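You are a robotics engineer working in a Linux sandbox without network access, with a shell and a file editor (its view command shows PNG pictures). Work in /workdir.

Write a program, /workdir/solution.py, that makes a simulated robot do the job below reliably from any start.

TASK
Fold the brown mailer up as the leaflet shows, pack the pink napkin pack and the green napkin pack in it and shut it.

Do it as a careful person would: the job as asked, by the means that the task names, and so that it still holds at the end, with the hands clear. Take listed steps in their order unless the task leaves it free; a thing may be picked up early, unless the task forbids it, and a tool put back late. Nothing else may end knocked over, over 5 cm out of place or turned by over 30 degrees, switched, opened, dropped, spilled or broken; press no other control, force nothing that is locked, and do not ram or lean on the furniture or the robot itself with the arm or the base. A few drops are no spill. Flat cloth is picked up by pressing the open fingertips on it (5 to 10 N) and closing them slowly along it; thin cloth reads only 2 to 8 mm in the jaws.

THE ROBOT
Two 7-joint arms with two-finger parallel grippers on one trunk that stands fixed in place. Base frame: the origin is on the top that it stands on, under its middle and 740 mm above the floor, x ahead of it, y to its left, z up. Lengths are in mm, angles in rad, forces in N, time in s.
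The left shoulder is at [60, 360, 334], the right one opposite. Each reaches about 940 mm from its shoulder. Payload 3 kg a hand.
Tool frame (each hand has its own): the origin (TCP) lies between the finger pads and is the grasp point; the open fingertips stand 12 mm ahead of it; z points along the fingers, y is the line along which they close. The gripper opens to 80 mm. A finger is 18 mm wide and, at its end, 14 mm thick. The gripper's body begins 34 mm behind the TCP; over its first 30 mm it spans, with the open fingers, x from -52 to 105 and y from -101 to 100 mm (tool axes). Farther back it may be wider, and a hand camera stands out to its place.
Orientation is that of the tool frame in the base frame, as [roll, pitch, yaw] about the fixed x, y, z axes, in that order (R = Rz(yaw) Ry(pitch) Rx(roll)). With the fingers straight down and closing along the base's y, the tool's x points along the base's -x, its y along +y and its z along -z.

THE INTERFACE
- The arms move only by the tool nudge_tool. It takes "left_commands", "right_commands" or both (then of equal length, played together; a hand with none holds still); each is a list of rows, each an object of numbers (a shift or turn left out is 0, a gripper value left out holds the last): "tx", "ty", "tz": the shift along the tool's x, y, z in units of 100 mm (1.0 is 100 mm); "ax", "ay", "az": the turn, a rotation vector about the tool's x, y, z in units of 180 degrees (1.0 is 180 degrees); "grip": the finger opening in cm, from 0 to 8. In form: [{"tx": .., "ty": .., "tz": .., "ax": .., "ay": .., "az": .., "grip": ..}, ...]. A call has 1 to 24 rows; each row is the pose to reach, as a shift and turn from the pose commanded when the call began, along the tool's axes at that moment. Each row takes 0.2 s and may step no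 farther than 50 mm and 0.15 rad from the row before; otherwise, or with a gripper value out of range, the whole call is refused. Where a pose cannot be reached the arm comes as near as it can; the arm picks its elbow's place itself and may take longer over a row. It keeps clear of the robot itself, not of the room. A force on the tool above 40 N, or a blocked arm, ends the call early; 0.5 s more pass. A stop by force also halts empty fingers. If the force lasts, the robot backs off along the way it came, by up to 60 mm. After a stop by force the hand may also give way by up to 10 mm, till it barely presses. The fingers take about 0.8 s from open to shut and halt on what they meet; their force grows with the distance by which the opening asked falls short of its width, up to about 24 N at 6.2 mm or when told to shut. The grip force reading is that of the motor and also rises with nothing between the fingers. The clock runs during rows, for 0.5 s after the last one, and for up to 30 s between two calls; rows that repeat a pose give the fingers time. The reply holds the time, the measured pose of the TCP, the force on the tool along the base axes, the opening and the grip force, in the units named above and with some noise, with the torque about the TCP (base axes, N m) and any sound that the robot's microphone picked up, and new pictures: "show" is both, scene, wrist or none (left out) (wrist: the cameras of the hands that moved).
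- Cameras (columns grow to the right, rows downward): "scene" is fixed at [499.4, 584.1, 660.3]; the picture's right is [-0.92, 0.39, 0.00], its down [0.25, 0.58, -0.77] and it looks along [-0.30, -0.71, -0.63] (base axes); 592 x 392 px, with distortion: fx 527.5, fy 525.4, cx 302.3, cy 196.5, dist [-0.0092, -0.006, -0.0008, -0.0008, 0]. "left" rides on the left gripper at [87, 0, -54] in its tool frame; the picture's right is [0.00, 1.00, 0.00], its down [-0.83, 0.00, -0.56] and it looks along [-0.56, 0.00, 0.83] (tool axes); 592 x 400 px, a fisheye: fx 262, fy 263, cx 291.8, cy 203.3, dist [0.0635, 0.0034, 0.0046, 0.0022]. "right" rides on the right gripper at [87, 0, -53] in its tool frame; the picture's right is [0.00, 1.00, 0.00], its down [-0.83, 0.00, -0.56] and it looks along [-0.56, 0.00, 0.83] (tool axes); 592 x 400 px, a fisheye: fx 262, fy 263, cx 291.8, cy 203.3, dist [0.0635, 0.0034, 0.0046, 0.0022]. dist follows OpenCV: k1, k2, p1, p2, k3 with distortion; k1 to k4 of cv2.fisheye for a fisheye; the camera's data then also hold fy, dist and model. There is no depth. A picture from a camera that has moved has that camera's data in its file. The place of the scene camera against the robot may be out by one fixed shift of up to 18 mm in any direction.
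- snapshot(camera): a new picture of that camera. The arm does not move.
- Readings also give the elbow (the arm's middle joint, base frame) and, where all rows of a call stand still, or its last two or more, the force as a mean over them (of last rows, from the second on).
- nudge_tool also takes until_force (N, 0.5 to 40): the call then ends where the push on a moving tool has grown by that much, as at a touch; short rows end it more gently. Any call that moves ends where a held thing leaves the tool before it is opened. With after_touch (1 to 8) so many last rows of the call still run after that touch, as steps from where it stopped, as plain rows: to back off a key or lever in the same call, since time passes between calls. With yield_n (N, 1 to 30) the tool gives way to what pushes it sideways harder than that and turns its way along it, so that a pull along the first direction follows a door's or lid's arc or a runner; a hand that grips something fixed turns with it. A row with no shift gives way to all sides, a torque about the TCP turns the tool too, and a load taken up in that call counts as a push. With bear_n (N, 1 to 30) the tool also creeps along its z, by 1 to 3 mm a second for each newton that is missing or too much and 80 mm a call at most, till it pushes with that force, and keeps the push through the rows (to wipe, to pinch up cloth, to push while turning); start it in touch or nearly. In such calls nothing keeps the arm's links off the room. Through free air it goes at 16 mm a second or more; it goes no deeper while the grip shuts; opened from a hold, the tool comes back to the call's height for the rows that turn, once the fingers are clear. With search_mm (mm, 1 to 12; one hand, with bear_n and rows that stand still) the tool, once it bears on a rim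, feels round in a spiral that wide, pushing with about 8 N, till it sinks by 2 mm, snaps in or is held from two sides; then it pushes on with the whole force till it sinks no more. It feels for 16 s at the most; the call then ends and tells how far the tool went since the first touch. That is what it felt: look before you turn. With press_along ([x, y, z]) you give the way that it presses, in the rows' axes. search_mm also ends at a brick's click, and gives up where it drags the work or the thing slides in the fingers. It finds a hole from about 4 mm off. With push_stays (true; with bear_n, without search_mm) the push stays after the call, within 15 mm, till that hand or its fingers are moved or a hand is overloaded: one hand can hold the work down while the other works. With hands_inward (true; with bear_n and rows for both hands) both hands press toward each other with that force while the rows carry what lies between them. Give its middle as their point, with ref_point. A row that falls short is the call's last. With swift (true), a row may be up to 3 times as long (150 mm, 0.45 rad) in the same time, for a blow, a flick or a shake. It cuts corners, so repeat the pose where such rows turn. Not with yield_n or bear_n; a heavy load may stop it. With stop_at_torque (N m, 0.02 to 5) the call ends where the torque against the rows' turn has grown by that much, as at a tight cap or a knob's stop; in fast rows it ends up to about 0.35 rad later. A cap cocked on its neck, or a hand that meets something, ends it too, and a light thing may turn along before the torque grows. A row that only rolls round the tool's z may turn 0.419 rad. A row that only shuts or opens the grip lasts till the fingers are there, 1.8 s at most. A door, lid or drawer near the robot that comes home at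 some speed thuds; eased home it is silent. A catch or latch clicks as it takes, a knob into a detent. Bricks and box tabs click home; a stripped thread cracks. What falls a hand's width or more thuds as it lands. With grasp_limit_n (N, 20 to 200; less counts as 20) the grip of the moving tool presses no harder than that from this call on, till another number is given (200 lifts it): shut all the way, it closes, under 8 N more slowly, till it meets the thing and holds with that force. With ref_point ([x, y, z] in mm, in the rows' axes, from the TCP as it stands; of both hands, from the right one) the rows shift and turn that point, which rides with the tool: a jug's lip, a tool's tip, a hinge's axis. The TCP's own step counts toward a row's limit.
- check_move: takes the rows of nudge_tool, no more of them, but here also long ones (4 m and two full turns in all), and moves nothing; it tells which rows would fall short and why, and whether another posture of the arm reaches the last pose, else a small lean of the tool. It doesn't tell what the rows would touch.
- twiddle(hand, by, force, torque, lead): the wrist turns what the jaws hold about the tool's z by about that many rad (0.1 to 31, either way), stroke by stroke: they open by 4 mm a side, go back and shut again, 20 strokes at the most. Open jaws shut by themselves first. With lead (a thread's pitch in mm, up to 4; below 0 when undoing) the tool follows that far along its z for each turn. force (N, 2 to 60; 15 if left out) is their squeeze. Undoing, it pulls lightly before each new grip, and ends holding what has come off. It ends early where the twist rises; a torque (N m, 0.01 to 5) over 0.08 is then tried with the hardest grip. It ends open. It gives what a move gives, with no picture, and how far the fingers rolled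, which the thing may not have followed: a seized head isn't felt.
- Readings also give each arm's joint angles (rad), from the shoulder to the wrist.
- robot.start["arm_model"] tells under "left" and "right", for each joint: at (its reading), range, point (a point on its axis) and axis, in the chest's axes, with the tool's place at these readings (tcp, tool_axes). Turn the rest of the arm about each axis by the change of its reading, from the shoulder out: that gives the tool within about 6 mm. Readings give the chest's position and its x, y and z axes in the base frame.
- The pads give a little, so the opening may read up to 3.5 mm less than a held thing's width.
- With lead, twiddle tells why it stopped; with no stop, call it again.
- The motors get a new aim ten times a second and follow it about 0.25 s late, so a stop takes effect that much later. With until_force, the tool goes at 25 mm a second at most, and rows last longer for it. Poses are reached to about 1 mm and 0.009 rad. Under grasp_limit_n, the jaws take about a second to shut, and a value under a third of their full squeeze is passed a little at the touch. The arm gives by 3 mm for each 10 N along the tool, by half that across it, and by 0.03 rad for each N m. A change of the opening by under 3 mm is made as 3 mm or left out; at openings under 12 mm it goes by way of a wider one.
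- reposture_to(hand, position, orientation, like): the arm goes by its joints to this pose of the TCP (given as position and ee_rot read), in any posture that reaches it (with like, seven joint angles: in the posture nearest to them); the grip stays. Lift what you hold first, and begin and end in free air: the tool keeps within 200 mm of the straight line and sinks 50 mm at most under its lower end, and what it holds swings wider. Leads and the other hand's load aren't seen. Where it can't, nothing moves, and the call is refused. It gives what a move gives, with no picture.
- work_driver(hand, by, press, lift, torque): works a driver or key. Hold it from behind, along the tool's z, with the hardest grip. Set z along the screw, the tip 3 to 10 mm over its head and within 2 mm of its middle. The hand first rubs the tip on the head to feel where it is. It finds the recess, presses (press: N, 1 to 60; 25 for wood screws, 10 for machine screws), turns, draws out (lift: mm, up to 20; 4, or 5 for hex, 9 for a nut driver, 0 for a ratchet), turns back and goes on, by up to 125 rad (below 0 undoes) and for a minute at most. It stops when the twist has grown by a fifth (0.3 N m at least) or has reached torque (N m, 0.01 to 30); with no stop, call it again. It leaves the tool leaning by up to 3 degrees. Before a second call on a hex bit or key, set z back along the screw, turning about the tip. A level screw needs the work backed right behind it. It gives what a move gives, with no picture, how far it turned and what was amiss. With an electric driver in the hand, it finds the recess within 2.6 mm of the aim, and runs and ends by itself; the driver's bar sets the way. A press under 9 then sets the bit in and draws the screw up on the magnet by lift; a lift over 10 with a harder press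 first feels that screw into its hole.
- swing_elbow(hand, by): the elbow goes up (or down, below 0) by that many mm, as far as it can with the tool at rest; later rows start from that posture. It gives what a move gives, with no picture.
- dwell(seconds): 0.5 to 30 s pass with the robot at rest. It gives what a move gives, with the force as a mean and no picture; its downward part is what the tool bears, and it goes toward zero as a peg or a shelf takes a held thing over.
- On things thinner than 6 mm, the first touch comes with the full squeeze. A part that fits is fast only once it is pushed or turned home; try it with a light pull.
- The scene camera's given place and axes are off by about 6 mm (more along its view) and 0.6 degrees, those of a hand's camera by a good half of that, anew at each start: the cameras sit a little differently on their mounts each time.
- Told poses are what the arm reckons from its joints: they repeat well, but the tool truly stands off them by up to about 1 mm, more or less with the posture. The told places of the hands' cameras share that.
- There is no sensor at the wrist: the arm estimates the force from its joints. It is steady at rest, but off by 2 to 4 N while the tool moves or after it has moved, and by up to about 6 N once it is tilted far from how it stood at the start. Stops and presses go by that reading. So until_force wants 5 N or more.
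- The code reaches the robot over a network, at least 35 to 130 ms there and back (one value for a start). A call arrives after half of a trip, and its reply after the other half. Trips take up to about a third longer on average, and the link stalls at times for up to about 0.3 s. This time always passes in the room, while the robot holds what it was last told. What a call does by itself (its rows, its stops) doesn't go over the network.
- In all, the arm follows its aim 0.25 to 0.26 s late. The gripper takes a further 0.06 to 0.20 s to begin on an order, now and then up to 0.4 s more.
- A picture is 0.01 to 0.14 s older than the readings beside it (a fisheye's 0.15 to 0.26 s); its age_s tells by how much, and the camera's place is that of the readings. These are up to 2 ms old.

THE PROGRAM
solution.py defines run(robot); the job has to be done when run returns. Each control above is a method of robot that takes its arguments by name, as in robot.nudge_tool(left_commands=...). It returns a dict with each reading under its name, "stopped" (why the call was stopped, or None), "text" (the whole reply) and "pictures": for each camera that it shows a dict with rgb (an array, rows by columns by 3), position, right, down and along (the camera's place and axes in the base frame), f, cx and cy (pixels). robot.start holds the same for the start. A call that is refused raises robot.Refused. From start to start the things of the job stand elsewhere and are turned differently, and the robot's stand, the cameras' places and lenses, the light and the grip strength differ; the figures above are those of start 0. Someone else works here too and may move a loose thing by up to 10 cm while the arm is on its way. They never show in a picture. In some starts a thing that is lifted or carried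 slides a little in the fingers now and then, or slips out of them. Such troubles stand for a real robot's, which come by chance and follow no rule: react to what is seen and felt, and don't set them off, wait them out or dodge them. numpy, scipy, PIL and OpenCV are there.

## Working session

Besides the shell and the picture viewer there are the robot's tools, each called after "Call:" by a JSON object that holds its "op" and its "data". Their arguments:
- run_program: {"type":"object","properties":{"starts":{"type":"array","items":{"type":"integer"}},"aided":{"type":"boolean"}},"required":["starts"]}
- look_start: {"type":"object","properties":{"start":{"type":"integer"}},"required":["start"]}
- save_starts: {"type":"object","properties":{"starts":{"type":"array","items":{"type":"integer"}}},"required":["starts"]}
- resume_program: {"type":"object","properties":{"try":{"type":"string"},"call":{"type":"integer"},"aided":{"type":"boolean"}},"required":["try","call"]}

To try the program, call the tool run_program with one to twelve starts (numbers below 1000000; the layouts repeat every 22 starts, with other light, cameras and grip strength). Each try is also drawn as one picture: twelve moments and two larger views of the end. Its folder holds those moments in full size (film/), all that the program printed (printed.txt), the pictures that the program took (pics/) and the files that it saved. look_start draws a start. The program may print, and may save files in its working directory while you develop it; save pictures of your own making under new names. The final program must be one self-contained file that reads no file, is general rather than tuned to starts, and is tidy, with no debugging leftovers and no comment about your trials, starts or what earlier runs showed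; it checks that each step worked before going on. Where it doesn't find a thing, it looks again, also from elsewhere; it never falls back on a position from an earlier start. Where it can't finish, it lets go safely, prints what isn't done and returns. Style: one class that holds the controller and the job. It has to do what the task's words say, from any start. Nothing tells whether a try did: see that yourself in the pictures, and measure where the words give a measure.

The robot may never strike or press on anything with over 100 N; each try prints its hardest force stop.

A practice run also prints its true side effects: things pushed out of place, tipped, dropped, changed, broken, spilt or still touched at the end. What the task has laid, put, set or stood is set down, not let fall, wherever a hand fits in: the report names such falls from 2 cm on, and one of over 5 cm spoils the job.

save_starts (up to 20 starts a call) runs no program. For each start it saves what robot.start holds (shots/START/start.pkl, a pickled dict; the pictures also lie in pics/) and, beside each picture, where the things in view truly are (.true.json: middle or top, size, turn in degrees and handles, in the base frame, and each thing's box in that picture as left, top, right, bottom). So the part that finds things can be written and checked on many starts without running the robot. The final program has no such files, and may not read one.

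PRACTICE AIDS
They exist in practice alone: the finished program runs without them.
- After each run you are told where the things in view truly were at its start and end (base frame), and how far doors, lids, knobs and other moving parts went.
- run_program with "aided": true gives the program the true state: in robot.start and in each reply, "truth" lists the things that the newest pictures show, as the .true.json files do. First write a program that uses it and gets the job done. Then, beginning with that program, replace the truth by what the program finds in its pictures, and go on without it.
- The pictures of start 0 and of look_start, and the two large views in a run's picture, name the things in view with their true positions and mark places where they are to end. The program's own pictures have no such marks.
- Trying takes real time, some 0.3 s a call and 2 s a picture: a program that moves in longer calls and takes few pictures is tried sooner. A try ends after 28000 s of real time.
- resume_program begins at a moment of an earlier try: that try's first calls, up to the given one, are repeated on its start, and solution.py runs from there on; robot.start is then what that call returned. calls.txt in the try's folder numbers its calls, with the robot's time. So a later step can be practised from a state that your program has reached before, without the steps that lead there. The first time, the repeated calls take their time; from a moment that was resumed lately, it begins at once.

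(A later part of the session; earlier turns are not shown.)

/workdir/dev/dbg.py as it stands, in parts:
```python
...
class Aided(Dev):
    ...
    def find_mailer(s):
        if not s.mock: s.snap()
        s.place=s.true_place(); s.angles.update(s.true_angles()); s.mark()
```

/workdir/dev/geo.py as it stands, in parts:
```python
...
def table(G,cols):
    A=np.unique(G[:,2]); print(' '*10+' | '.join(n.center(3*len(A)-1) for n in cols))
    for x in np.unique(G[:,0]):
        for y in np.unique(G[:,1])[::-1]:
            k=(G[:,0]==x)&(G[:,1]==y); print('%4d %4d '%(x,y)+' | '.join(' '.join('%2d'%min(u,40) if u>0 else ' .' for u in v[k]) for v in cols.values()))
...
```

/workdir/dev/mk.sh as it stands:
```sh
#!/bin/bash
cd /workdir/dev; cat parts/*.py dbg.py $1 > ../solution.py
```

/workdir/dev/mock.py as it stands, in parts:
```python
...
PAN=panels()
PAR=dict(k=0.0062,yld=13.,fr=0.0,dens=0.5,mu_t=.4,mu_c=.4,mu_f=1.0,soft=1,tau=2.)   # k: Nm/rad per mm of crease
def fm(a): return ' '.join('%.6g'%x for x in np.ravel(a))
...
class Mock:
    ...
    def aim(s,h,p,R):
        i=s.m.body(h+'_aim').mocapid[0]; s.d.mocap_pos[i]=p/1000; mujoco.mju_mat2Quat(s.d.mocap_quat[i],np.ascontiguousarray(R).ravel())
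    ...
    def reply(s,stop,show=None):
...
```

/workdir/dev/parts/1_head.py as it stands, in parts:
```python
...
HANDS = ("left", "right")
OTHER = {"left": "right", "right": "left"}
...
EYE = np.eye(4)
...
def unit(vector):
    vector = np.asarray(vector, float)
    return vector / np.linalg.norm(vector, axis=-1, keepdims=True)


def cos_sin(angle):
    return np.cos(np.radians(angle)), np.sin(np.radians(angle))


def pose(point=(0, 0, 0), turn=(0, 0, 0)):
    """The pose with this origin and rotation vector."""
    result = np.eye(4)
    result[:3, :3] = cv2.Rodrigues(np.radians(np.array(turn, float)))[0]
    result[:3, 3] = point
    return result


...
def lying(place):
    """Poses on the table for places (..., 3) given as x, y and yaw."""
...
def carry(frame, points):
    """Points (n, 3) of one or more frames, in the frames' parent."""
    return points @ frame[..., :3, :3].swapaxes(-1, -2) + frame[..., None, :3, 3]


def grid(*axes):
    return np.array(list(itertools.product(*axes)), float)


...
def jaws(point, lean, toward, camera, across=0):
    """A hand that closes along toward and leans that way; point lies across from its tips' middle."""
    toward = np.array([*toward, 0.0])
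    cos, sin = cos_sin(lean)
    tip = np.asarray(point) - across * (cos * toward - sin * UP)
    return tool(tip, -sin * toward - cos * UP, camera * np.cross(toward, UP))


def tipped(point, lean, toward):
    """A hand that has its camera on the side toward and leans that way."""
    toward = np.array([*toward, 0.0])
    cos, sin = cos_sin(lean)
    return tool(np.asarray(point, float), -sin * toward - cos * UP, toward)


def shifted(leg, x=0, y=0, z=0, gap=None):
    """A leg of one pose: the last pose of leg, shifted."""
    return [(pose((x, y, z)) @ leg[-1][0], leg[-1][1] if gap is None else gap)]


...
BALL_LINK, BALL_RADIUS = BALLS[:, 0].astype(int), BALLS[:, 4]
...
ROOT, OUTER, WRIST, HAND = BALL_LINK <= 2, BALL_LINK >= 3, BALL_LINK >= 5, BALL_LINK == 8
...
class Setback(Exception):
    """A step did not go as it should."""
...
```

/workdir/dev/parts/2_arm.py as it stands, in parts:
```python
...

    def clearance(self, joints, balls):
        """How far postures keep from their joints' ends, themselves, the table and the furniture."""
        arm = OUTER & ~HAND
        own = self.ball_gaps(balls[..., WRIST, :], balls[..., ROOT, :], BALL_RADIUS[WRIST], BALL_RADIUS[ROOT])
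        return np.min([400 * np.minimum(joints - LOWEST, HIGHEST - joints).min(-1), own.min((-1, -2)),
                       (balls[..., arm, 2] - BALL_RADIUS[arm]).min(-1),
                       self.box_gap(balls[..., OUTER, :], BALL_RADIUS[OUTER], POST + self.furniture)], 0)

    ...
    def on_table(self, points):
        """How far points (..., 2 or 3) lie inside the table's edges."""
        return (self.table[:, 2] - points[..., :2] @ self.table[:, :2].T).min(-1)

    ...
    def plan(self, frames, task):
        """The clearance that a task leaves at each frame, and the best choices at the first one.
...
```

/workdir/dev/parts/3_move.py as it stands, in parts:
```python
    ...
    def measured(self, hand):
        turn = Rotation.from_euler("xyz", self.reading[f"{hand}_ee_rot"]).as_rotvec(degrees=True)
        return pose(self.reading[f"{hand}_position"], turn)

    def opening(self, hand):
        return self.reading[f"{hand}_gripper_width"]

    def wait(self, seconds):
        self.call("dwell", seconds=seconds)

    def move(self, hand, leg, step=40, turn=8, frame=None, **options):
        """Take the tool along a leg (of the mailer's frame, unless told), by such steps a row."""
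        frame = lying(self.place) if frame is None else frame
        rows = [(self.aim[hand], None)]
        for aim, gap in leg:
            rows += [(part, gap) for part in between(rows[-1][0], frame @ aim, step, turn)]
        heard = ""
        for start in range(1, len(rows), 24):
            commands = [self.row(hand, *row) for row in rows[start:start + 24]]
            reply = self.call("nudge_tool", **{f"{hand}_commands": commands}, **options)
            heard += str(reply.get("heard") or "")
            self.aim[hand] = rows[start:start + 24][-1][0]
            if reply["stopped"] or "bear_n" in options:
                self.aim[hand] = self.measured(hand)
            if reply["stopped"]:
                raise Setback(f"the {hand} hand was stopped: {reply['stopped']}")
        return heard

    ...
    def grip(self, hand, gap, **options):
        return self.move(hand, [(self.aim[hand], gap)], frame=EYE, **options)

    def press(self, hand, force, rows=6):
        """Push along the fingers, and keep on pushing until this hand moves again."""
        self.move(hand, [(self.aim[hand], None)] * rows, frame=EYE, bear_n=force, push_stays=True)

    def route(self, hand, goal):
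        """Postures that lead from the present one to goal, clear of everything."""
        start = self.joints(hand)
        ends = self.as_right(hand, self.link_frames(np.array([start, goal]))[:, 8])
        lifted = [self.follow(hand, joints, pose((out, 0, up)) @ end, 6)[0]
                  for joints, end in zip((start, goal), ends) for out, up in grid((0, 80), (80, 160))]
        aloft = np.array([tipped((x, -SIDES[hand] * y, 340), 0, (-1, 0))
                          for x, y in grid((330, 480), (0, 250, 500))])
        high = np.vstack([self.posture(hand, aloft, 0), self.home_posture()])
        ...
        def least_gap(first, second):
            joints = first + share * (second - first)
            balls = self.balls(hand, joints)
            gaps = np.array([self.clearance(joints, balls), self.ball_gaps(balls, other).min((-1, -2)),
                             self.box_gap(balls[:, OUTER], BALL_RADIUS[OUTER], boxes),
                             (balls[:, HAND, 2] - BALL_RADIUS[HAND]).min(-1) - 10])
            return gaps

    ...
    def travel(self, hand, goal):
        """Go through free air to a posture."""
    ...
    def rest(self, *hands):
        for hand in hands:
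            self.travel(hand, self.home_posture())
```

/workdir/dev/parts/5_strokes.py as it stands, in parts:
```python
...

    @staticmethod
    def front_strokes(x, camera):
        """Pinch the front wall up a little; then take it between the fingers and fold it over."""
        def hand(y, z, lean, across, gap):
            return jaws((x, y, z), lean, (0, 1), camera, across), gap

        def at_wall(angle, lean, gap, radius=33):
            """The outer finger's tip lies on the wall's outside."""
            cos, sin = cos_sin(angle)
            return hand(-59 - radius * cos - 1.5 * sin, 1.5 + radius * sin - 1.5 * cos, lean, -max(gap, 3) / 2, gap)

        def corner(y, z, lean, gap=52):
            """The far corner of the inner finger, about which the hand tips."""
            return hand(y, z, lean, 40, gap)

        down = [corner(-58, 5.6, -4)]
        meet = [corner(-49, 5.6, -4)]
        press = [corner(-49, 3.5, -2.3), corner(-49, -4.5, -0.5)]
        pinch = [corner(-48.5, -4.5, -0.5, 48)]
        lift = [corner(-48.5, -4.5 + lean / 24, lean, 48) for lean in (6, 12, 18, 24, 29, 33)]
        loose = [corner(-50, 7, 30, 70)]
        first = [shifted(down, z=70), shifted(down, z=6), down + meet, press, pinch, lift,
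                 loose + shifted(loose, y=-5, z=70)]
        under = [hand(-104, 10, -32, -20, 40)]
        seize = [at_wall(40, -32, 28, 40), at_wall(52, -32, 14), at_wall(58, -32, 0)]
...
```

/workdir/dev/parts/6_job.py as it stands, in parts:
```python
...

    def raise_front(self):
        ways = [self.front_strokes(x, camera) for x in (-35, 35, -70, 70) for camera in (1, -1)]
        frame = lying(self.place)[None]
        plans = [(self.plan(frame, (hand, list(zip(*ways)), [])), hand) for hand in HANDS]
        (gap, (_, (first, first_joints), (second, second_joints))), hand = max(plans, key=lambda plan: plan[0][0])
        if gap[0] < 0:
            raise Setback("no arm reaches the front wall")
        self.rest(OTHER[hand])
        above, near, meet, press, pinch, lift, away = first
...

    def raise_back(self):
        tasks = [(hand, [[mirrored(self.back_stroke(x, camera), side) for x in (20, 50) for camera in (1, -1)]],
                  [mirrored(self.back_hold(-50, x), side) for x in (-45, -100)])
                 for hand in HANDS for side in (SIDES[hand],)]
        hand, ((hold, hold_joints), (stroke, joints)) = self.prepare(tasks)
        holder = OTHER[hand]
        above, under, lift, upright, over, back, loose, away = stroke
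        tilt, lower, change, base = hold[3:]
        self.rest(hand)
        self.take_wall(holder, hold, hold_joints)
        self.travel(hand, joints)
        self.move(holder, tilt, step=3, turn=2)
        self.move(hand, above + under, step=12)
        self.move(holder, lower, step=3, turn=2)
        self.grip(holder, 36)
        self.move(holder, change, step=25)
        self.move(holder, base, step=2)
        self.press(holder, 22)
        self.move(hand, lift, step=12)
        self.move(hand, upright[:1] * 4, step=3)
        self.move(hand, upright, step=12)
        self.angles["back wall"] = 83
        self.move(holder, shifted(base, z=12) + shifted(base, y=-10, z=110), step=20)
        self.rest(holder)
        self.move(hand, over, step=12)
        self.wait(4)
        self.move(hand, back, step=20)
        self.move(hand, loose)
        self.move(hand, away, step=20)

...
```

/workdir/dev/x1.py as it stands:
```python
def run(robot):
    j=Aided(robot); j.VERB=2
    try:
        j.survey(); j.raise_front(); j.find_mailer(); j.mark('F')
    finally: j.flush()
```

Call:
{"op": "run_program", "data": {"starts": [18,1,8], "aided": true}}

```text
start 18: the program ran to its end; ended at 64 s after 44 calls; force stops 2, the hardest at 40 N; side effects: none; picture: runs/028_start18/film.png
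truly, at the start (base frame, mm): brown mailer middle [273.0, -32.0, 2.0], turned 86.0 degrees; pink napkin pack middle [264.0, -484.0, 8.0], turned -18.0 degrees; brown mailer inside top [269.0, -32.0, 3.0], turned 86.0 degrees; green napkin pack middle [283.0, 312.0, 8.0], turned -13.0 degrees; brown mailer right front ear middle [369.0, 82.0, 2.0], turned to -0.0 degrees (shut 90.0, open 0.0); brown mailer front wall middle [361.0, -38.0, 2.0], turned to 0.0 degrees (shut 90.0, open 0.0); brown mailer left front ear middle [352.0, -159.0, 2.0], turned to -0.0 degrees (shut 90.0, open 0.0); brown mailer right wall top middle [285.0, 128.0, 2.0], turned to 0.0 degrees (shut 90.0, open 0.0); brown mailer right inner wall middle [287.0, 161.0, 2.0], turned to 0.0 degrees (shut 90.0, open 0.0); brown mailer right outer wall middle [282.0, 96.0, 2.0], turned to -0.0 degrees (shut 90.0, open 0.0); brown mailer left inner wall middle [260.0, -225.0, 2.0], turned to 0.0 degrees (shut 90.0, open 0.0); brown mailer left wall top middle [262.0, -193.0, 2.0], turned to 0.0 degrees (shut 90.0, open 0.0); brown mailer left outer wall middle [264.0, -160.0, 2.0], turned to -0.0 degrees (shut 90.0, open 0.0)
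truly, at the end (base frame, mm): brown mailer middle [248.0, -31.0, 2.0], turned 84.0 degrees; pink napkin pack middle [264.0, -484.0, 8.0], turned -18.0 degrees; brown mailer inside top [244.0, -31.0, 3.0], turned 84.0 degrees; green napkin pack middle [283.0, 312.0, 8.0], turned -13.0 degrees; brown mailer front wall middle [336.0, -40.0, 2.0], turned to 0.1 degrees (shut 90.0, open 0.0); brown mailer left front ear middle [323.0, -160.0, 2.0], turned to 0.1 degrees (shut 90.0, open 0.0); brown mailer left outer wall middle [235.0, -158.0, 2.0], turned to 0.1 degrees (shut 90.0, open 0.0); brown mailer right front ear middle [347.0, 81.0, 2.0], turned to 0.0 degrees (shut 90.0, open 0.0); brown mailer left wall top middle [232.0, -191.0, 2.0], turned to 0.0 degrees (shut 90.0, open 0.0); brown mailer back wall middle [160.0, -22.0, 2.0], turned to -0.0 degrees (shut 90.0, open 0.0); brown mailer left inner wall middle [229.0, -223.0, 2.0], turned to 0.0 degrees (shut 90.0, open 0.0); brown mailer right outer wall middle [261.0, 96.0, 2.0], turned to 0.0 degrees (shut 90.0, open 0.0); brown mailer left back ear middle [149.0, -143.0, 2.0], turned to 0.0 degrees (shut 90.0, open 0.0); brown mailer right wall top middle [265.0, 129.0, 2.0], turned to 0.0 degrees (shut 90.0, open 0.0); brown mailer right inner wall middle [268.0, 161.0, 2.0], turned to 0.0 degrees (shut 90.0, open 0.0); brown mailer lid middle [74.0, -13.0, 2.0], turned to -0.0 degrees (shut 90.0, open 0.0)
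truly, parts that move: brown mailer right front ear turns from 90 (shut) to 0 (open) degrees: -0 at the start, -0 to -0 on the way, 0 at the end; brown mailer front wall turns from 90 (shut) to 0 (open) degrees: 0 at the start, 0 to 12.9 on the way, 0.1 at the end; brown mailer left front ear turns from 90 (shut) to 0 (open) degrees: -0 at the start, -0 to 0.1 on the way, 0.1 at the end; brown mailer right wall top turns from 90 (shut) to 0 (open) degrees: 0 at the start, 0 to 0 on the way, 0 at the end; brown mailer right inner wall turns from 90 (shut) to 0 (open) degrees: 0 at the start, 0 to 0 on the way, 0 at the end; brown mailer right outer wall turns from 90 (shut) to 0 (open) degrees: -0 at the start, -0 to 0.1 on the way, 0 at the end; brown mailer left inner wall turns from 90 (shut) to 0 (open) degrees: 0 at the start, 0 to 0 on the way, 0 at the end; brown mailer left wall top turns from 90 (shut) to 0 (open) degrees: 0 at the start, 0 to 0 on the way, 0 at the end
left -35 1 [44.]
variant 5.5 -3 0
7 press z1.2,3.4 g0 M-0+2+0  |l F6,1,19 w51.7 e7
8 pinch z1.3,3.3 g8 M-0+2+0  |l F7,-4,17 w49.7 e8
9 lift0 z2.7,3.3 g7 M-0+3+0  |l F3,-2,18 w49.4 e8
10 lift5 z8.1,4.4 g7 M-0+3+0 fw=6 |l F5,-4,18 w49.4 e7
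11 lift12 z14.9,5.6 g6 M-0+3+0 fw=13 |l F1,-6,15 w48.9 e6
12 lift22 z24.1,7.6 g0 M-0+3+0 fw=0 |l F1,-1,11 w45.0 e5
14 up M+0+0+0 
variant 4.5 -3 3
19 press z1.7,3.8 g1 M-0+1-1  |l F5,-2,17 w52.5 e8
20 pinch z1.8,3.8 g8 M-0+1-1  |l F4,-5,16 w50.7 e8
21 lift0 z3.2,3.7 g7 M-0+1-1  |l F4,-7,18 w50.2 e8
22 lift5 STOP row 2 ( z3.7,3.9 g1 M-0+7-1  |l F1,4,13 w57.7
24 up M+0+0+0 
variant 7 -3 0
29 press z1.1,3.3 g0 M+1+1+0  |l F5,-2,18 w51.5 e8
30 pinch z1.5,3.5 g7 M+1+2+0  |l F3,-7,16 w47.6 e9
31 lift0 STOP row 3 ( z1.4,3.8 g0 M+0+6+0  |l F-0,-2,0 w56.7
33 up M+0+0+0 
variant 3.5 -3 0
38 press z1.1,3.3 g0 M-0+1+0  |l F7,-1,17 w52.5 e8
39 pinch z1.1,3.1 g7 M+0+0+0  |l F6,-3,17 w51.2 e8
40 lift0 z3.3,3.7 g6 M-0+1-1 fw=2 |l F5,-7,15 w50.7 e9
41 lift5 z8.2,4.3 g6 M-0+1-1 fw=6 |l F5,-4,17 w50.4 e8
42 lift12 z14.5,5.0 g0 M-0+1-1 fw=0 |l F4,-1,14 w47.6 e6
44 up M+0+0+0

start 1: the program ran to its end; ended at 54 s after 39 calls; force stops 2, the hardest at 40 N; side effects: none; picture: runs/028_start1/film.png
truly, at the start (base frame, mm): brown mailer middle [234.0, 10.0, 2.0], turned 72.0 degrees; pink napkin pack middle [235.0, -324.0, 8.0], turned -79.0 degrees; brown mailer inside top [231.0, 11.0, 3.0], turned 72.0 degrees; green napkin pack middle [207.0, 324.0, 8.0], turned 45.0 degrees; brown mailer left front ear middle [281.0, -132.0, 2.0], turned to -0.0 degrees (shut 90.0, open 0.0); brown mailer front wall middle [319.0, -16.0, 2.0], turned to 0.0 degrees (shut 90.0, open 0.0); brown mailer left wall top middle [186.0, -143.0, 2.0], turned to 0.0 degrees (shut 90.0, open 0.0); brown mailer left outer wall middle [196.0, -112.0, 2.0], turned to -0.0 degrees (shut 90.0, open 0.0); brown mailer left inner wall middle [176.0, -174.0, 2.0], turned to 0.0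 degrees (shut 90.0, open 0.0); brown mailer right front ear middle [354.0, 99.0, 2.0], turned to -0.0 degrees (shut 90.0, open 0.0)
truly, at the end (base frame, mm): brown mailer middle [212.0, 19.0, 2.0], turned 71.0 degrees; pink napkin pack middle [235.0, -324.0, 8.0], turned -79.0 degrees; brown mailer inside top [208.0, 20.0, 3.0], turned 71.0 degrees; green napkin pack middle [207.0, 324.0, 8.0], turned 45.0 degrees; brown mailer front wall middle [295.0, -9.0, 2.0], turned to 0.1 degrees (shut 90.0, open 0.0); brown mailer left front ear middle [256.0, -124.0, 2.0], turned to 0.1 degrees (shut 90.0, open 0.0); brown mailer left outer wall middle [171.0, -102.0, 2.0], turned to 0.0 degrees (shut 90.0, open 0.0); brown mailer right front ear middle [333.0, 106.0, 2.0], turned to 0.0 degrees (shut 90.0, open 0.0); brown mailer left wall top middle [160.0, -133.0, 2.0], turned to -0.0 degrees (shut 90.0, open 0.0); brown mailer left inner wall middle [150.0, -164.0, 2.0], turned to -0.0 degrees (shut 90.0, open 0.0); brown mailer back wall middle [128.0, 47.0, 2.0], turned to -0.0 degrees (shut 90.0, open 0.0); brown mailer right outer wall middle [253.0, 140.0, 2.0], turned to 0.2 degrees (shut 90.0, open 0.0); brown mailer left back ear middle [90.0, -68.0, 2.0], turned to 0.1 degrees (shut 90.0, open 0.0); brown mailer right wall top middle [263.0, 171.0, 2.0], turned to -0.0 degrees (shut 90.0, open 0.0); brown mailer right back ear middle [168.0, 162.0, 2.0], turned to 0.1 degrees (shut 90.0, open 0.0); brown mailer right inner wall middle [274.0, 202.0, 2.0], turned to -0.0 degrees (shut 90.0, open 0.0)
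truly, parts that move: brown mailer left front ear turns from 90 (shut) to 0 (open) degrees: -0 at the start, -0 to 0.1 on the way, 0.1 at the end; brown mailer front wall turns from 90 (shut) to 0 (open) degrees: 0 at the start, 0 to 6.3 on the way, 0.1 at the end; brown mailer left wall top turns from 90 (shut) to 0 (open) degrees: 0 at the start, 0 to 0 on the way, -0 at the end; brown mailer left outer wall turns from 90 (shut) to 0 (open) degrees: -0 at the start, -0 to 0.1 on the way, 0 at the end; brown mailer left inner wall turns from 90 (shut) to 0 (open) degrees: 0 at the start, 0 to 0 on the way, -0 at the end; brown mailer right front ear turns from 90 (shut) to 0 (open) degrees: -0 at the start, -0 to -0 on the way, 0 at the end; brown mailer back wall turns from 90 (shut) to 0 (open) degrees: -0 at the start, -0.1 to -0 on the way, -0 at the end; brown mailer right outer wall turns from 90 (shut) to 0 (open) degrees: -0 at the start, -0 to 0.2 on the way, 0.2 at the end
left -35 1 [44.]
variant 5.5 -3 0
7 press z0.6,2.8 g0 M+0+2+0  |l F2,2,18 w51.5 e7
8 pinch STOP row 1 ( z0.9,3.3 g0 M+1+4+0  |l F1,-0,2 w46.5
10 up M+0+0+0 
variant 4.5 -3 3
15 press z0.9,3.0 g0 M+0+2+0  |l F3,-2,19 w51.5 e7
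16 pinch z1.3,3.4 g7 M+0+2+0  |l F3,-4,18 w49.2 e8
17 lift0 z2.8,3.1 g6 M+0+2+0 fw=2 |l F1,-7,18 w49.0 e7
18 lift5 z7.1,3.4 g0 M+0+2+0 fw=0 |l F-1,-4,14 w47.0 e6
20 up M+0+0+0 
variant 7 -3 0
25 press z0.5,2.7 g0 M+0+2+0  |l F3,3,20 w52.0 e7
26 pinch STOP row 1 ( z1.1,3.2 g0 M+1+4+0  |l F-1,-2,1 w45.0
28 up M+0+0+0 
variant 3.5 -3 0
33 press z0.6,2.8 g0 M-0+1+0  |l F5,-1,19 w51.8 e7
34 pinch z0.7,2.8 g6 M-0+1+0  |l F4,-1,20 w50.5 e7
35 lift0 z2.3,2.9 g5 M-0+1+0 fw=2 |l F5,-5,20 w50.2 e8
36 lift5 z7.3,3.6 g4 M-1+2+0 fw=6 |l F-1,-5,18 w50.0 e7
37 lift12 z14.2,4.3 g0 M-1+2+0 fw=0 |l F-2,-5,16 w48.0 e5
39 up M+0+0+0

start 8: the program ran to its end; ended at 55 s after 42 calls; force stops 2, the hardest at 40 N; side effects: none; picture: runs/028_start8/film.png
truly, at the start (base frame, mm): brown mailer middle [116.0, 182.0, 2.0], turned 69.0 degrees; pink napkin pack middle [199.0, -88.0, 8.0], turned 57.0 degrees; brown mailer inside top [112.0, 183.0, 3.0], turned 69.0 degrees; green napkin pack middle [59.0, 566.0, 8.0], turned -71.0 degrees
truly, at the end (base frame, mm): brown mailer middle [87.0, 193.0, 2.0], turned 71.0 degrees; pink napkin pack middle [199.0, -88.0, 8.0], turned 57.0 degrees; brown mailer inside top [83.0, 195.0, 3.0], turned 71.0 degrees; green napkin pack middle [59.0, 566.0, 8.0], turned -71.0 degrees; brown mailer front wall middle [170.0, 165.0, 2.0], turned to 0.1 degrees (shut 90.0, open 0.0); brown mailer right front ear middle [208.0, 280.0, 2.0], turned to 0.4 degrees (shut 90.0, open 0.0); brown mailer right outer wall middle [128.0, 315.0, 2.0], turned to 0.1 degrees (shut 90.0, open 0.0); brown mailer left front ear middle [131.0, 51.0, 2.0], turned to 0.2 degrees (shut 90.0, open 0.0); brown mailer right wall top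 middle [138.0, 346.0, 2.0], turned to -0.0 degrees (shut 90.0, open 0.0); brown mailer right inner wall middle [149.0, 376.0, 2.0], turned to -0.0 degrees (shut 90.0, open 0.0); brown mailer back wall middle [3.0, 222.0, 2.0], turned to -0.0 degrees (shut 90.0, open 0.0); brown mailer left outer wall middle [46.0, 72.0, 2.0], turned to 0.1 degrees (shut 90.0, open 0.0); brown mailer left wall top middle [35.0, 41.0, 2.0], turned to -0.0 degrees (shut 90.0, open 0.0); brown mailer left back ear middle [-35.0, 107.0, 2.0], turned to 0.1 degrees (shut 90.0, open 0.0); brown mailer left inner wall middle [25.0, 10.0, 2.0], turned to -0.0 degrees (shut 90.0, open 0.0); brown mailer lid middle [-79.0, 250.0, 2.0], turned to 0.0 degrees (shut 90.0, open 0.0)
truly, parts that move: brown mailer front wall turns from 90 (shut) to 0 (open) degrees: 0 at the start, 0 to 6.1 on the way, 0.1 at the end; brown mailer right front ear turns from 90 (shut) to 0 (open) degrees: -0 at the start, -0 to 0.4 on the way, 0.4 at the end; brown mailer right outer wall turns from 90 (shut) to 0 (open) degrees: -0 at the start, -0 to 0.2 on the way, 0.1 at the end; brown mailer left front ear turns from 90 (shut) to 0 (open) degrees: -0 at the start, -0 to 0.2 on the way, 0.2 at the end; brown mailer right wall top turns from 90 (shut) to 0 (open) degrees: 0 at the start, 0 to 0 on the way, -0 at the end; brown mailer right inner wall turns from 90 (shut) to 0 (open) degrees: 0 at the start, 0 to 0 on the way, -0 at the end; brown mailer back wall turns from 90 (shut) to 0 (open) degrees: -0 at the start, -0.1 to -0 on the way, -0 at the end; brown mailer left outer wall turns from 90 (shut) to 0 (open) degrees: -0 at the start, -0 to 0.1 on the way, 0.1 at the end
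right 35 -1 [1.3]
variant 5.5 -3 0
7 press z0.9,3.1 g2 M-0+1+0  |r F-5,-4,19 w52.8 e7
8 pinch z0.9,3.1 g8 M+0+2+0  |r F-3,-7,19 w49.4 e7
9 lift0 z2.1,3.2 g7 M+0+4+0  |r F1,-4,19 w48.8 e7
10 lift5 z7.3,4.0 g6 M+0+4+0 fw=6 |r F2,-3,16 w48.8 e7
11 lift12 z13.8,4.9 g0 M+0+4+0 fw=0 |r F1,-2,13 w45.4 e5
13 up M+0+0+0 
variant 4.5 -3 3
18 press z1.3,3.5 g0 M+0+2+0  |r F-4,-3,18 w52.0 e7
19 pinch z1.4,3.5 g8 M+0+2+0  |r F-4,-4,19 w50.7 e7
20 lift0 STOP  row 2  z1.8,3.8 g0 M+0+5+0  |r F2,1,1 w48.1
22 up M+0+0+0 
variant 7 -3 0
27 press z1.0,3.2 g1 M+0+2+0  |r F-4,-4,19 w52.4 e7
28 pinch z1.1,3.2 g8 M+1+4+1  |r F-3,-6,19 w48.1 e7
29 lift0 z2.6,3.3 g7 M+1+4+1  |r F1,-5,18 w48.0 e7
30 lift5 z7.4,4.0 g6 M+1+4+1 fw=6 |r F-3,-6,18 w47.9 e7
31 lift12 z14.0,5.1 g0 M+1+6+1 fw=0 |r F3,-2,12 w44.9 e5
33 up M+0+0+0 
variant 3.5 -3 0
38 press z0.9,3.1 g1 M+0+2+0  |r F-3,-4,20 w52.6 e7
39 pinch z0.9,3.1 g9 M+0+2+0  |r F-3,-6,20 w51.8 e7
40 lift0 STOP  row 3  z1.1,3.3 g0 M+1+4+0  |r F1,0,0 w51.8
42 up M+0+0+0
```

```bash
cd /workdir/dev; python3 - <<'E'
p='parts/5_strokes.py'; s=open(p).read()
a=s.index("    @staticmethod\n    def front_strokes"); b=s.index("    @staticmethod\n    def wall_hold")
new='''    @staticmethod
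    def drag_stroke(start, way, camera):
        """Draw the flat blank along by two fingertips that lean the way they go."""
        down = [(tipped((*start, 4), 20 * camera, camera * unit(way)), 60)]
        end = shifted(down, *way)
        return [shifted(down, z=90), shifted(down, z=8), down, end, shifted(end, z=90)]

    @staticmethod
    def front_stroke(x, camera):
        """Take the front wall where it juts over the table's edge, and fold it over."""
        def at_wall(angle, lean, gap, radius=33):
            """The outer finger's tip lies on the wall's outside."""
            cos, sin = cos_sin(angle)
            point = (x, -59 - radius * cos - 1.5 * sin, 1.5 + radius * sin - 1.5 * cos)
            return jaws(point, lean, (0, 1), camera, -max(gap, 3) / 2), gap

        under = [at_wall(-14, -80, 36, 45)]
        seize = [at_wall(0, -80, 20, 45), at_wall(10, -80, 12, 36), at_wall(10, -80, 0)]
        swing = [at_wall(angle, angle - 90, 0) for angle in range(18, 123, 8)]
        over = [at_wall(angle, 32, 16) for angle in (124, 130, 135, 139)]
        back = [at_wall(*step) for step in ((122, 30, 16), (105, 15, 16), (90, 0, 16), (76, 0, 30))]
        return [shifted(under, y=-60, z=20), shifted(under, y=-25) + under, seize, swing, over, back + shifted(back, z=65)]

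'''
s=s[:a]+new+s[b:]; open(p,'w').write(s)
p='parts/6_job.py'; s=open(p).read()
a=s.index("    def raise_front"); b=s.index("    def raise_back")
new='''    def alone(self, ways, frame=None):
        """The hand, the way and the first posture that suit one hand's stroke best."""
        frame = lying(self.place) if frame is None else frame
        plans = [(*self.plan(frame[None], (hand, [ways], [])), hand) for hand in HANDS]
        gap, choices, hand = max(plans, key=lambda plan: plan[0][0])
        if gap[0] < 0:
            raise Setback("no arm reaches the place")
        self.rest(OTHER[hand])
        self.travel(hand, choices[1][1])
        return hand, choices[1][0]

    def jut(self, x):
        """How far the front wall juts over the table's edge at x."""
        return -self.on_table(carry(lying(self.place), np.array([(x - 9, -117.5, 0), (x + 9, -117.5, 0)]))).max()

    def drag(self, shift):
        """Slide the flat blank by about this shift; the fingertips slip half of their way."""
        way = 2 * lying(self.place)[:2, :2].T @ shift
        way *= min(1, 150 / np.linalg.norm(way))
        starts = [start for start in grid((0, -50, 50), (30, -20)) if np.abs(start + 0.6 * way).max() < 105]
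        hand, (above, near, down, end, away) = self.alone(
            [self.drag_stroke(start, way, camera) for start in starts for camera in (-1, 1)])
        self.move(hand, above + near, step=25)
        self.move(hand, down, step=1.5)
        eased = (self.measured(hand) - self.aim[hand])[2, 3] - 1.5
        try:
            self.move(hand, shifted(down, z=eased) + shifted(end, z=eased), step=5)
        except Setback:
            pass
        self.rise(hand, 90)

    def raise_front(self):
        for _ in range(8):
            x = max((-70, 70), key=self.jut)
            if self.jut(x) > 24:
                break
            edge = self.table[np.argmin(self.table[:, 2] - self.table[:, :2] @ self.place[:2])]
            self.drag(edge[:2] * (34 - self.jut(x)))
            self.find_mailer()
        else:
            raise Setback("the blank does not slide to the table's edge")
        hand, (above, under, seize, swing, over, away) = self.alone([
            self.front_stroke(x, camera) for x in (-35, 35, -70, 70) for camera in (1, -1)
            if min(self.jut(x), self.jut(x + 90 * camera) + 30) > 24])
        self.move(hand, above + under, step=12)
        self.move(hand, seize, step=3)
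        self.grip(hand, 0)
        if not 0.2 < self.opening(hand) < 7:
            raise Setback("the front wall is not between the fingers")
        self.move(hand, swing, turn=4)
        self.move(hand, over, step=1.5)
        self.wait(4)
        self.move(hand, away, step=12)
        self.angles["front wall"] = 83

'''
s=s[:a]+new+s[b:]; open(p,'w').write(s)
p='parts/3_move.py'; s=open(p).read()
a=s.index("    def press"); b=s.index("    def route")
new='''    def rise(self, hand, height):
        self.move(hand, shifted([(self.aim[hand], None)], z=height), step=25, frame=EYE)

'''
s=s[:a]+new+s[b:]
s=s.replace('''            if reply["stopped"] or "bear_n" in options:
                self.aim[hand] = self.measured(hand)
            if reply["stopped"]:
''','''            if reply["stopped"]:
                self.aim[hand] = self.measured(hand)
''')
open(p,'w').write(s)
E
sed -i 's/mu_t=.4,mu_c=.4,mu_f=1.0/mu_t=.5,mu_c=.5,mu_f=.62/' mock.py
python3 -c "
ns={}; exec(open('parts/1_head.py').read(),ns); print(ns['jaws']((0,0,0),0,(0,1),1)[:3,0])"
./mk.sh x1.py; for s in 18 8 0; do python3 mock.py $s 2>&1 | tail -24 | cut -c1-150; done
```

```text
[1. 0. 0.]
3 drag M+0+0+0  |l F0,0,0 w60.0 {}
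4 down M+0+0+0  |l F-0,2,7 w60.0 e2 {base|left_f: 1.8}
6 drag M+10-142+0  |l F-0,3,6 w60.0 e2 {base|left_f: 6.0}
7 rise M+10-142+0  |l F0,0,0 w60.0 {}
Traceback (most recent call last):
  File "/workdir/dev/mock.py", line 262, in <module>
    try: ns['run'](r)
         ~~~~~~~~~^^^
  File "/workdir/solution.py", line 933, in run
    j.survey(); j.raise_front(); j.find_mailer(); j.mark('F')
                ~~~~~~~~~~~~~^^
  File "/workdir/solution.py", line 771, in raise_front
    hand, (above, under, seize, swing, over, away) = self.alone([
                                                     ~~~~~~~~~~^^
  File "/workdir/solution.py", line 736, in alone
    raise Setback("no arm reaches the place")
Setback: no arm reaches the place
3 drag M+0+0+0  |r F0,0,0 w60.0 {}
4 down M+0+0+0  |r F-1,2,7 w60.0 e2 {base|right_f: 1.8}
6 drag M+49-129+0  |r F-1,3,6 w60.0 e2 {base|right_f: 5.1}
7 rise M+49-129+0  |r F0,0,0 w60.0 {}
Traceback (most recent call last):
  File "/workdir/dev/mock.py", line 262, in <module>
    try: ns['run'](r)
         ~~~~~~~~~^^^
  File "/workdir/solution.py", line 933, in run
    j.survey(); j.raise_front(); j.find_mailer(); j.mark('F')
                ~~~~~~~~~~~~~^^
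  File "/workdir/solution.py", line 771, in raise_front
    hand, (above, under, seize, swing, over, away) = self.alone([
                                                     ~~~~~~~~~~^^
  File "/workdir/solution.py", line 736, in alone
    raise Setback("no arm reaches the place")
Setback: no arm reaches the place
3 drag M+0+0+0  |l F0,0,0 w60.0 {}
4 down M+0+0+0  |l F1,1,7 w60.0 e2 {base|left_f: 1.8}
6 drag M-70-87-2  |l F2,2,6 w60.0 e2 {base|left_f: 5.6}
7 rise M-70-87-2  |l F0,0,0 w60.0 {}
Traceback (most recent call last):
  File "/workdir/dev/mock.py", line 262, in <module>
    try: ns['run'](r)
         ~~~~~~~~~^^^
  File "/workdir/solution.py", line 933, in run
    j.survey(); j.raise_front(); j.find_mailer(); j.mark('F')
                ~~~~~~~~~~~~~^^
  File "/workdir/solution.py", line 771, in raise_front
    hand, (above, under, seize, swing, over, away) = self.alone([
                                                     ~~~~~~~~~~^^
  File "/workdir/solution.py", line 736, in alone
    raise Setback("no arm reaches the place")
Setback: no arm reaches the place
```

```bash
cd /workdir/dev; python3 - <<'E'
p='parts/2_arm.py'; s=open(p).read()
s=s.replace("(balls[..., arm, 2] - BALL_RADIUS[arm]).min(-1),","self.table_gap(balls, arm),")
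s=s.replace('''    def clearance(self, joints, balls):''','''    def table_gap(self, balls, which):
        balls = balls[..., which, :]
        return (np.hypot(np.minimum(self.on_table(balls), 0), np.maximum(balls[..., 2], 0)) - BALL_RADIUS[which]).min(-1)

    def clearance(self, joints, balls):''')
open(p,'w').write(s)
p='parts/3_move.py'; s=open(p).read()
s=s.replace("(balls[:, HAND, 2] - BALL_RADIUS[HAND]).min(-1) - 10])","self.table_gap(balls, HAND) - 10])")
open(p,'w').write(s)
p='parts/6_job.py'; s=open(p).read()
s=s.replace('''        way = 2 * lying(self.place)[:2, :2].T @ shift
        way *= min(1, 150 / np.linalg.norm(way))
''','''        length = np.linalg.norm(shift)
        way = lying(self.place)[:2, :2].T @ unit(shift) * min(2 * length, length + 50, 150)
''')
open(p,'w').write(s)
E
./mk.sh x1.py; for s in 18 8 0; do python3 mock.py $s 2>&1 | tail -24 | cut -c1-150|grep -v '^  '; done
```

```text
3 drag M+0+0+0  |l F0,0,0 w60.0 {}
4 down M+0+0+0  |l F-0,2,7 w60.0 e2 {base|left_f: 1.8}
6 drag M+10-136+0  |l F-0,3,6 w60.0 e2 {base|left_f: 5.9}
7 rise M+10-136+0  |l F0,0,0 w60.0 {}
Traceback (most recent call last):
Setback: no arm reaches the place
3 drag M+0+0+0  |r F0,0,0 w60.0 {}
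4 down M+0+0+0  |r F-1,2,7 w60.0 e2 {base|right_f: 1.8}
6 drag M+44-116+1  |r F-1,3,6 w60.0 e2 {base|right_f: 5.5}
7 rise M+44-116+1  |r F0,0,0 w60.0 {}
10 raise_front M+0+0+0  |r F0,0,0 w36.0 {}
11 seize M+1+13-1 fw=8 |r F0,-1,4 w2.9 {front wall|right_f: 22.1}
12 grip M+1+16-1 fw=6 |r F-0,-1,1 w1.2 {front wall|right_f: 16.6}
14 swing M+2+37-1 fw=-0 |r F0,0,0 w-0.3 {front wall|right_f: 36.3}
15 over M+2+37-1  |r F0,0,0 w16.0 {}
17 away M+2+37-1  |r F0,0,0 w30.0 {}
== F: call 17 t40 cpu9
real 8.780863523483276
3 drag M+0+0+0  |l F0,0,0 w60.0 {}
4 down M+0+0+0  |l F1,1,7 w60.0 e2 {base|left_f: 1.8}
5 drag M-65-81-2  |l F2,2,6 w60.0 e2 {base|left_f: 5.3}
6 rise M-65-81-2  |l F0,0,0 w60.0 {}
9 raise_front M+0+0+0  |l F0,0,0 w36.0 {}
10 seize M+3+12-2 fw=8 |l F0,-1,3 w2.6 {front wall|left_f: 33.4}
11 grip M+3+14-2 fw=7 |l F0,-1,2 w2.2 {front wall|left_f: 19.3}
13 swing M+5+37-3 fw=-0 |l F0,0,0 w-0.9 {front wall|left_f: 33.6}
14 over M+5+37-3  |l F0,0,0 w16.0 {}
16 away M+5+37-3  |l F0,0,0 w30.0 {}
== F: call 16 t39 cpu7
real 6.528497934341431
```

```bash
cd /workdir/dev; python3 - <<'E'
p='parts/5_strokes.py'; s=open(p).read()
a=s.index("        under = [at_wall(-14"); b=s.index("        over = [at_wall(angle, 32, 16)")
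s=s[:a]+'''        under = [(jaws((x, -95, -19), -60, (0, 1), camera, -20), 40)]
        lift = shifted(under, z=30) + [at_wall(30, -60, 40)]
        seize = [at_wall(30, -60, gap) for gap in (30, 20, 12, 6, 0)]
        swing = [at_wall(angle, angle - 90, 0) for angle in range(34, 123, 8)]
'''+s[b:]
s=s.replace("return [shifted(under, y=-60, z=20), shifted(under, y=-25) + under, seize, swing,","return [shifted(under, y=-40, z=70), shifted(under, y=-36, z=8) + shifted(under, y=-14) + under, lift, seize, swing,")
s=s.replace("swing, over, back + shifted(back, z=65)]","swing,\n                over, back + shifted(back, z=65)]")
open(p,'w').write(s)
p='parts/6_job.py'; s=open(p).read()
s=s.replace("(above, under, seize, swing, over, away) = self.alone","(above, under, lift, seize, swing, over, away) = self.alone")
s=s.replace('''        self.move(hand, seize, step=3)
        self.grip(hand, 0)
        if not''','''        self.move(hand, lift, step=8)
        self.move(hand, seize, step=2)
        self.grip(hand, 0)
        if not''').replace("> 24","> 28").replace("(34 - self","(38 - self")
open(p,'w').write(s)
E
sed -i 's/mu_f=.62/mu_f=.7/' mock.py
./mk.sh x1.py; for s in 18 8 0; do python3 mock.py $s 2>&1 | tail -24 | cut -c1-150|grep -v '^  [F ] *[^! ]'; done
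```

```text
3 drag M+0+0+0  |l F0,0,0 w60.0 {}
4 down M+0+0+0  |l F-0,2,7 w60.0 e2 {base|left_f: 1.8}
6 drag M+10-142+0  |l F-0,3,6 w60.0 e2 {base|left_f: 5.4}
7 rise M+10-142+0  |l F0,0,0 w60.0 {}
9 raise_front M+0+0+0  |l F0,0,0 w40.0 {}
10 lift M-1+7+0 tilt5 bw=2 ld=2 |l F0,-0,-0 w40.0 {front wall|left_f: 0.4}
11 seize M-2+5+1 fw=26 bw=-0 ld=-0 |l F-0,2,4 w1.1 {front wall|left_f: 5.1}
12 grip M-3+6+2 fw=25 |l F-0,-1,3 w1.2 {front wall|left_f: 34.8}
13 swing M-1+57+2 fw=21 |l F0,0,0 w-0.9 {front wall|left_f: 32.1}
14 over M-1+57+2  |l F0,0,0 w16.0 {}
16 away M-1+57+2  |l F0,0,0 w30.0 {}
== F: call 16 t44 cpu8
real 7.031008005142212
3 drag M+0+0+0  |r F0,0,0 w60.0 {}
4 down M+0+0+0  |r F-1,2,7 w60.0 e2 {base|right_f: 1.8}
6 drag M+47-123+1  |r F-1,3,6 w60.0 e2 {base|right_f: 6.6}
7 rise M+47-123+1  |r F0,0,0 w60.0 {}
10 raise_front M+0+0+0  |r F0,0,0 w40.0 {}
11 lift M+0+8-0 tilt5 bw=2 ld=2 |r F-0,-0,-0 w40.0 {front wall|right_f: 0.4}
12 seize M+1+7-1 fw=27 bw=-0 ld=-0 |r F-0,-0,6 w2.4 {front wall|right_f: 11.5}
13 grip M+1+11-1 fw=23 |r F0,0,2 w4.3 {front wall|right_f: 22.4}
14 swing M+2+51-1 fw=6 |r F0,0,0 w-0.1 {front wall|right_f: 31.6}
15 over M+2+51-1  |r F0,0,0 w16.0 {}
17 away M+2+51-1  |r F0,0,0 w30.0 {}
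== F: call 17 t42 cpu7
real 6.8273091316223145
3 drag M+0+0+0  |l F0,0,0 w60.0 {}
4 down M+0+0+0  |l F1,1,7 w60.0 e2 {base|left_f: 1.8}
5 drag M-68-85-1  |l F2,2,6 w60.0 e2 {base|left_f: 5.7}
6 rise M-68-85-1  |l F0,0,0 w60.0 {}
9 raise_front M+0+0+0  |l F0,0,0 w40.0 {}
10 lift M+0+7-0 tilt5 bw=2 ld=2 |l F-0,-0,-0 w40.0 {front wall|left_f: 0.4}
11 seize M+1+5-0 fw=27 bw=-0 ld=-0 |l F-0,1,4 w1.1 {front wall|left_f: 7.7}
12 grip M+1+5-1 fw=25 |l F-0,-1,2 w0.3 {front wall|left_f: 17.9}
13 swing M+0+53-0 fw=18 |l F0,0,0 w-1.0 {front wall|left_f: 31.5}
14 over M+0+53-0  |l F0,0,0 w16.0 {}
16 away M+0+53-0  |l F0,0,0 w30.0 {}
== F: call 16 t41 cpu6
real 5.1631457805633545
```

```bash
cd /workdir/dev; python3 - <<'E'
p='parts/5_strokes.py'; s=open(p).read()
a=s.index("        lift = shifted(under, z=30)"); b=s.index("        swing = [at_wall(angle, angle - 90, 0)")
s=s[:a]+'''        lift = shifted(under, z=35)
        seize = [(pose((0, y, 0)) @ at_wall(30, -60, gap)[0], gap) for y, gap in ((-7, 30), (-7, 18), (-5, 12), (-2, 6), (0, 0))]
'''+s[b:]
open(p,'w').write(s)
p='parts/6_job.py'; s=open(p).read()
s=s.replace("        self.move(hand, swing, turn=4)\n","        for i in range(0,12,3): self.move(hand, swing[i:i+3], turn=4)\n")
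open(p,'w').write(s)
E
./mk.sh x1.py; for s in 8; do python3 mock.py $s 2>&1 | tail -24 | cut -c1-150|grep -v '^  [F ] *[^! ]'; done
```

```text
3 drag M+0+0+0  |r F0,0,0 w60.0 {}
4 down M+0+0+0  |r F-1,2,7 w60.0 e2 {base|right_f: 1.8}
6 drag M+47-123+1  |r F-1,3,6 w60.0 e2 {base|right_f: 6.6}
7 rise M+47-123+1  |r F0,0,0 w60.0 {}
10 raise_front M+0+0+0  |r F0,0,0 w40.0 {}
11 lift M+0+1+0 tilt5 bw=2 ld=2 |r F-0,-0,-0 w40.0 {front wall|right_f: 0.3}
12 seize M+1+20-0 tilt3 fw=11 ld=-0 |r F0,-1,1 w4.7 {front wall|right_f: 15.6}
13 grip M+1+40-1 fw=0 bw=0 |r F0,0,0 w-0.1 {front wall|right_f: 19.6}
Traceback (most recent call last):
Setback: the front wall is not between the fingers
```

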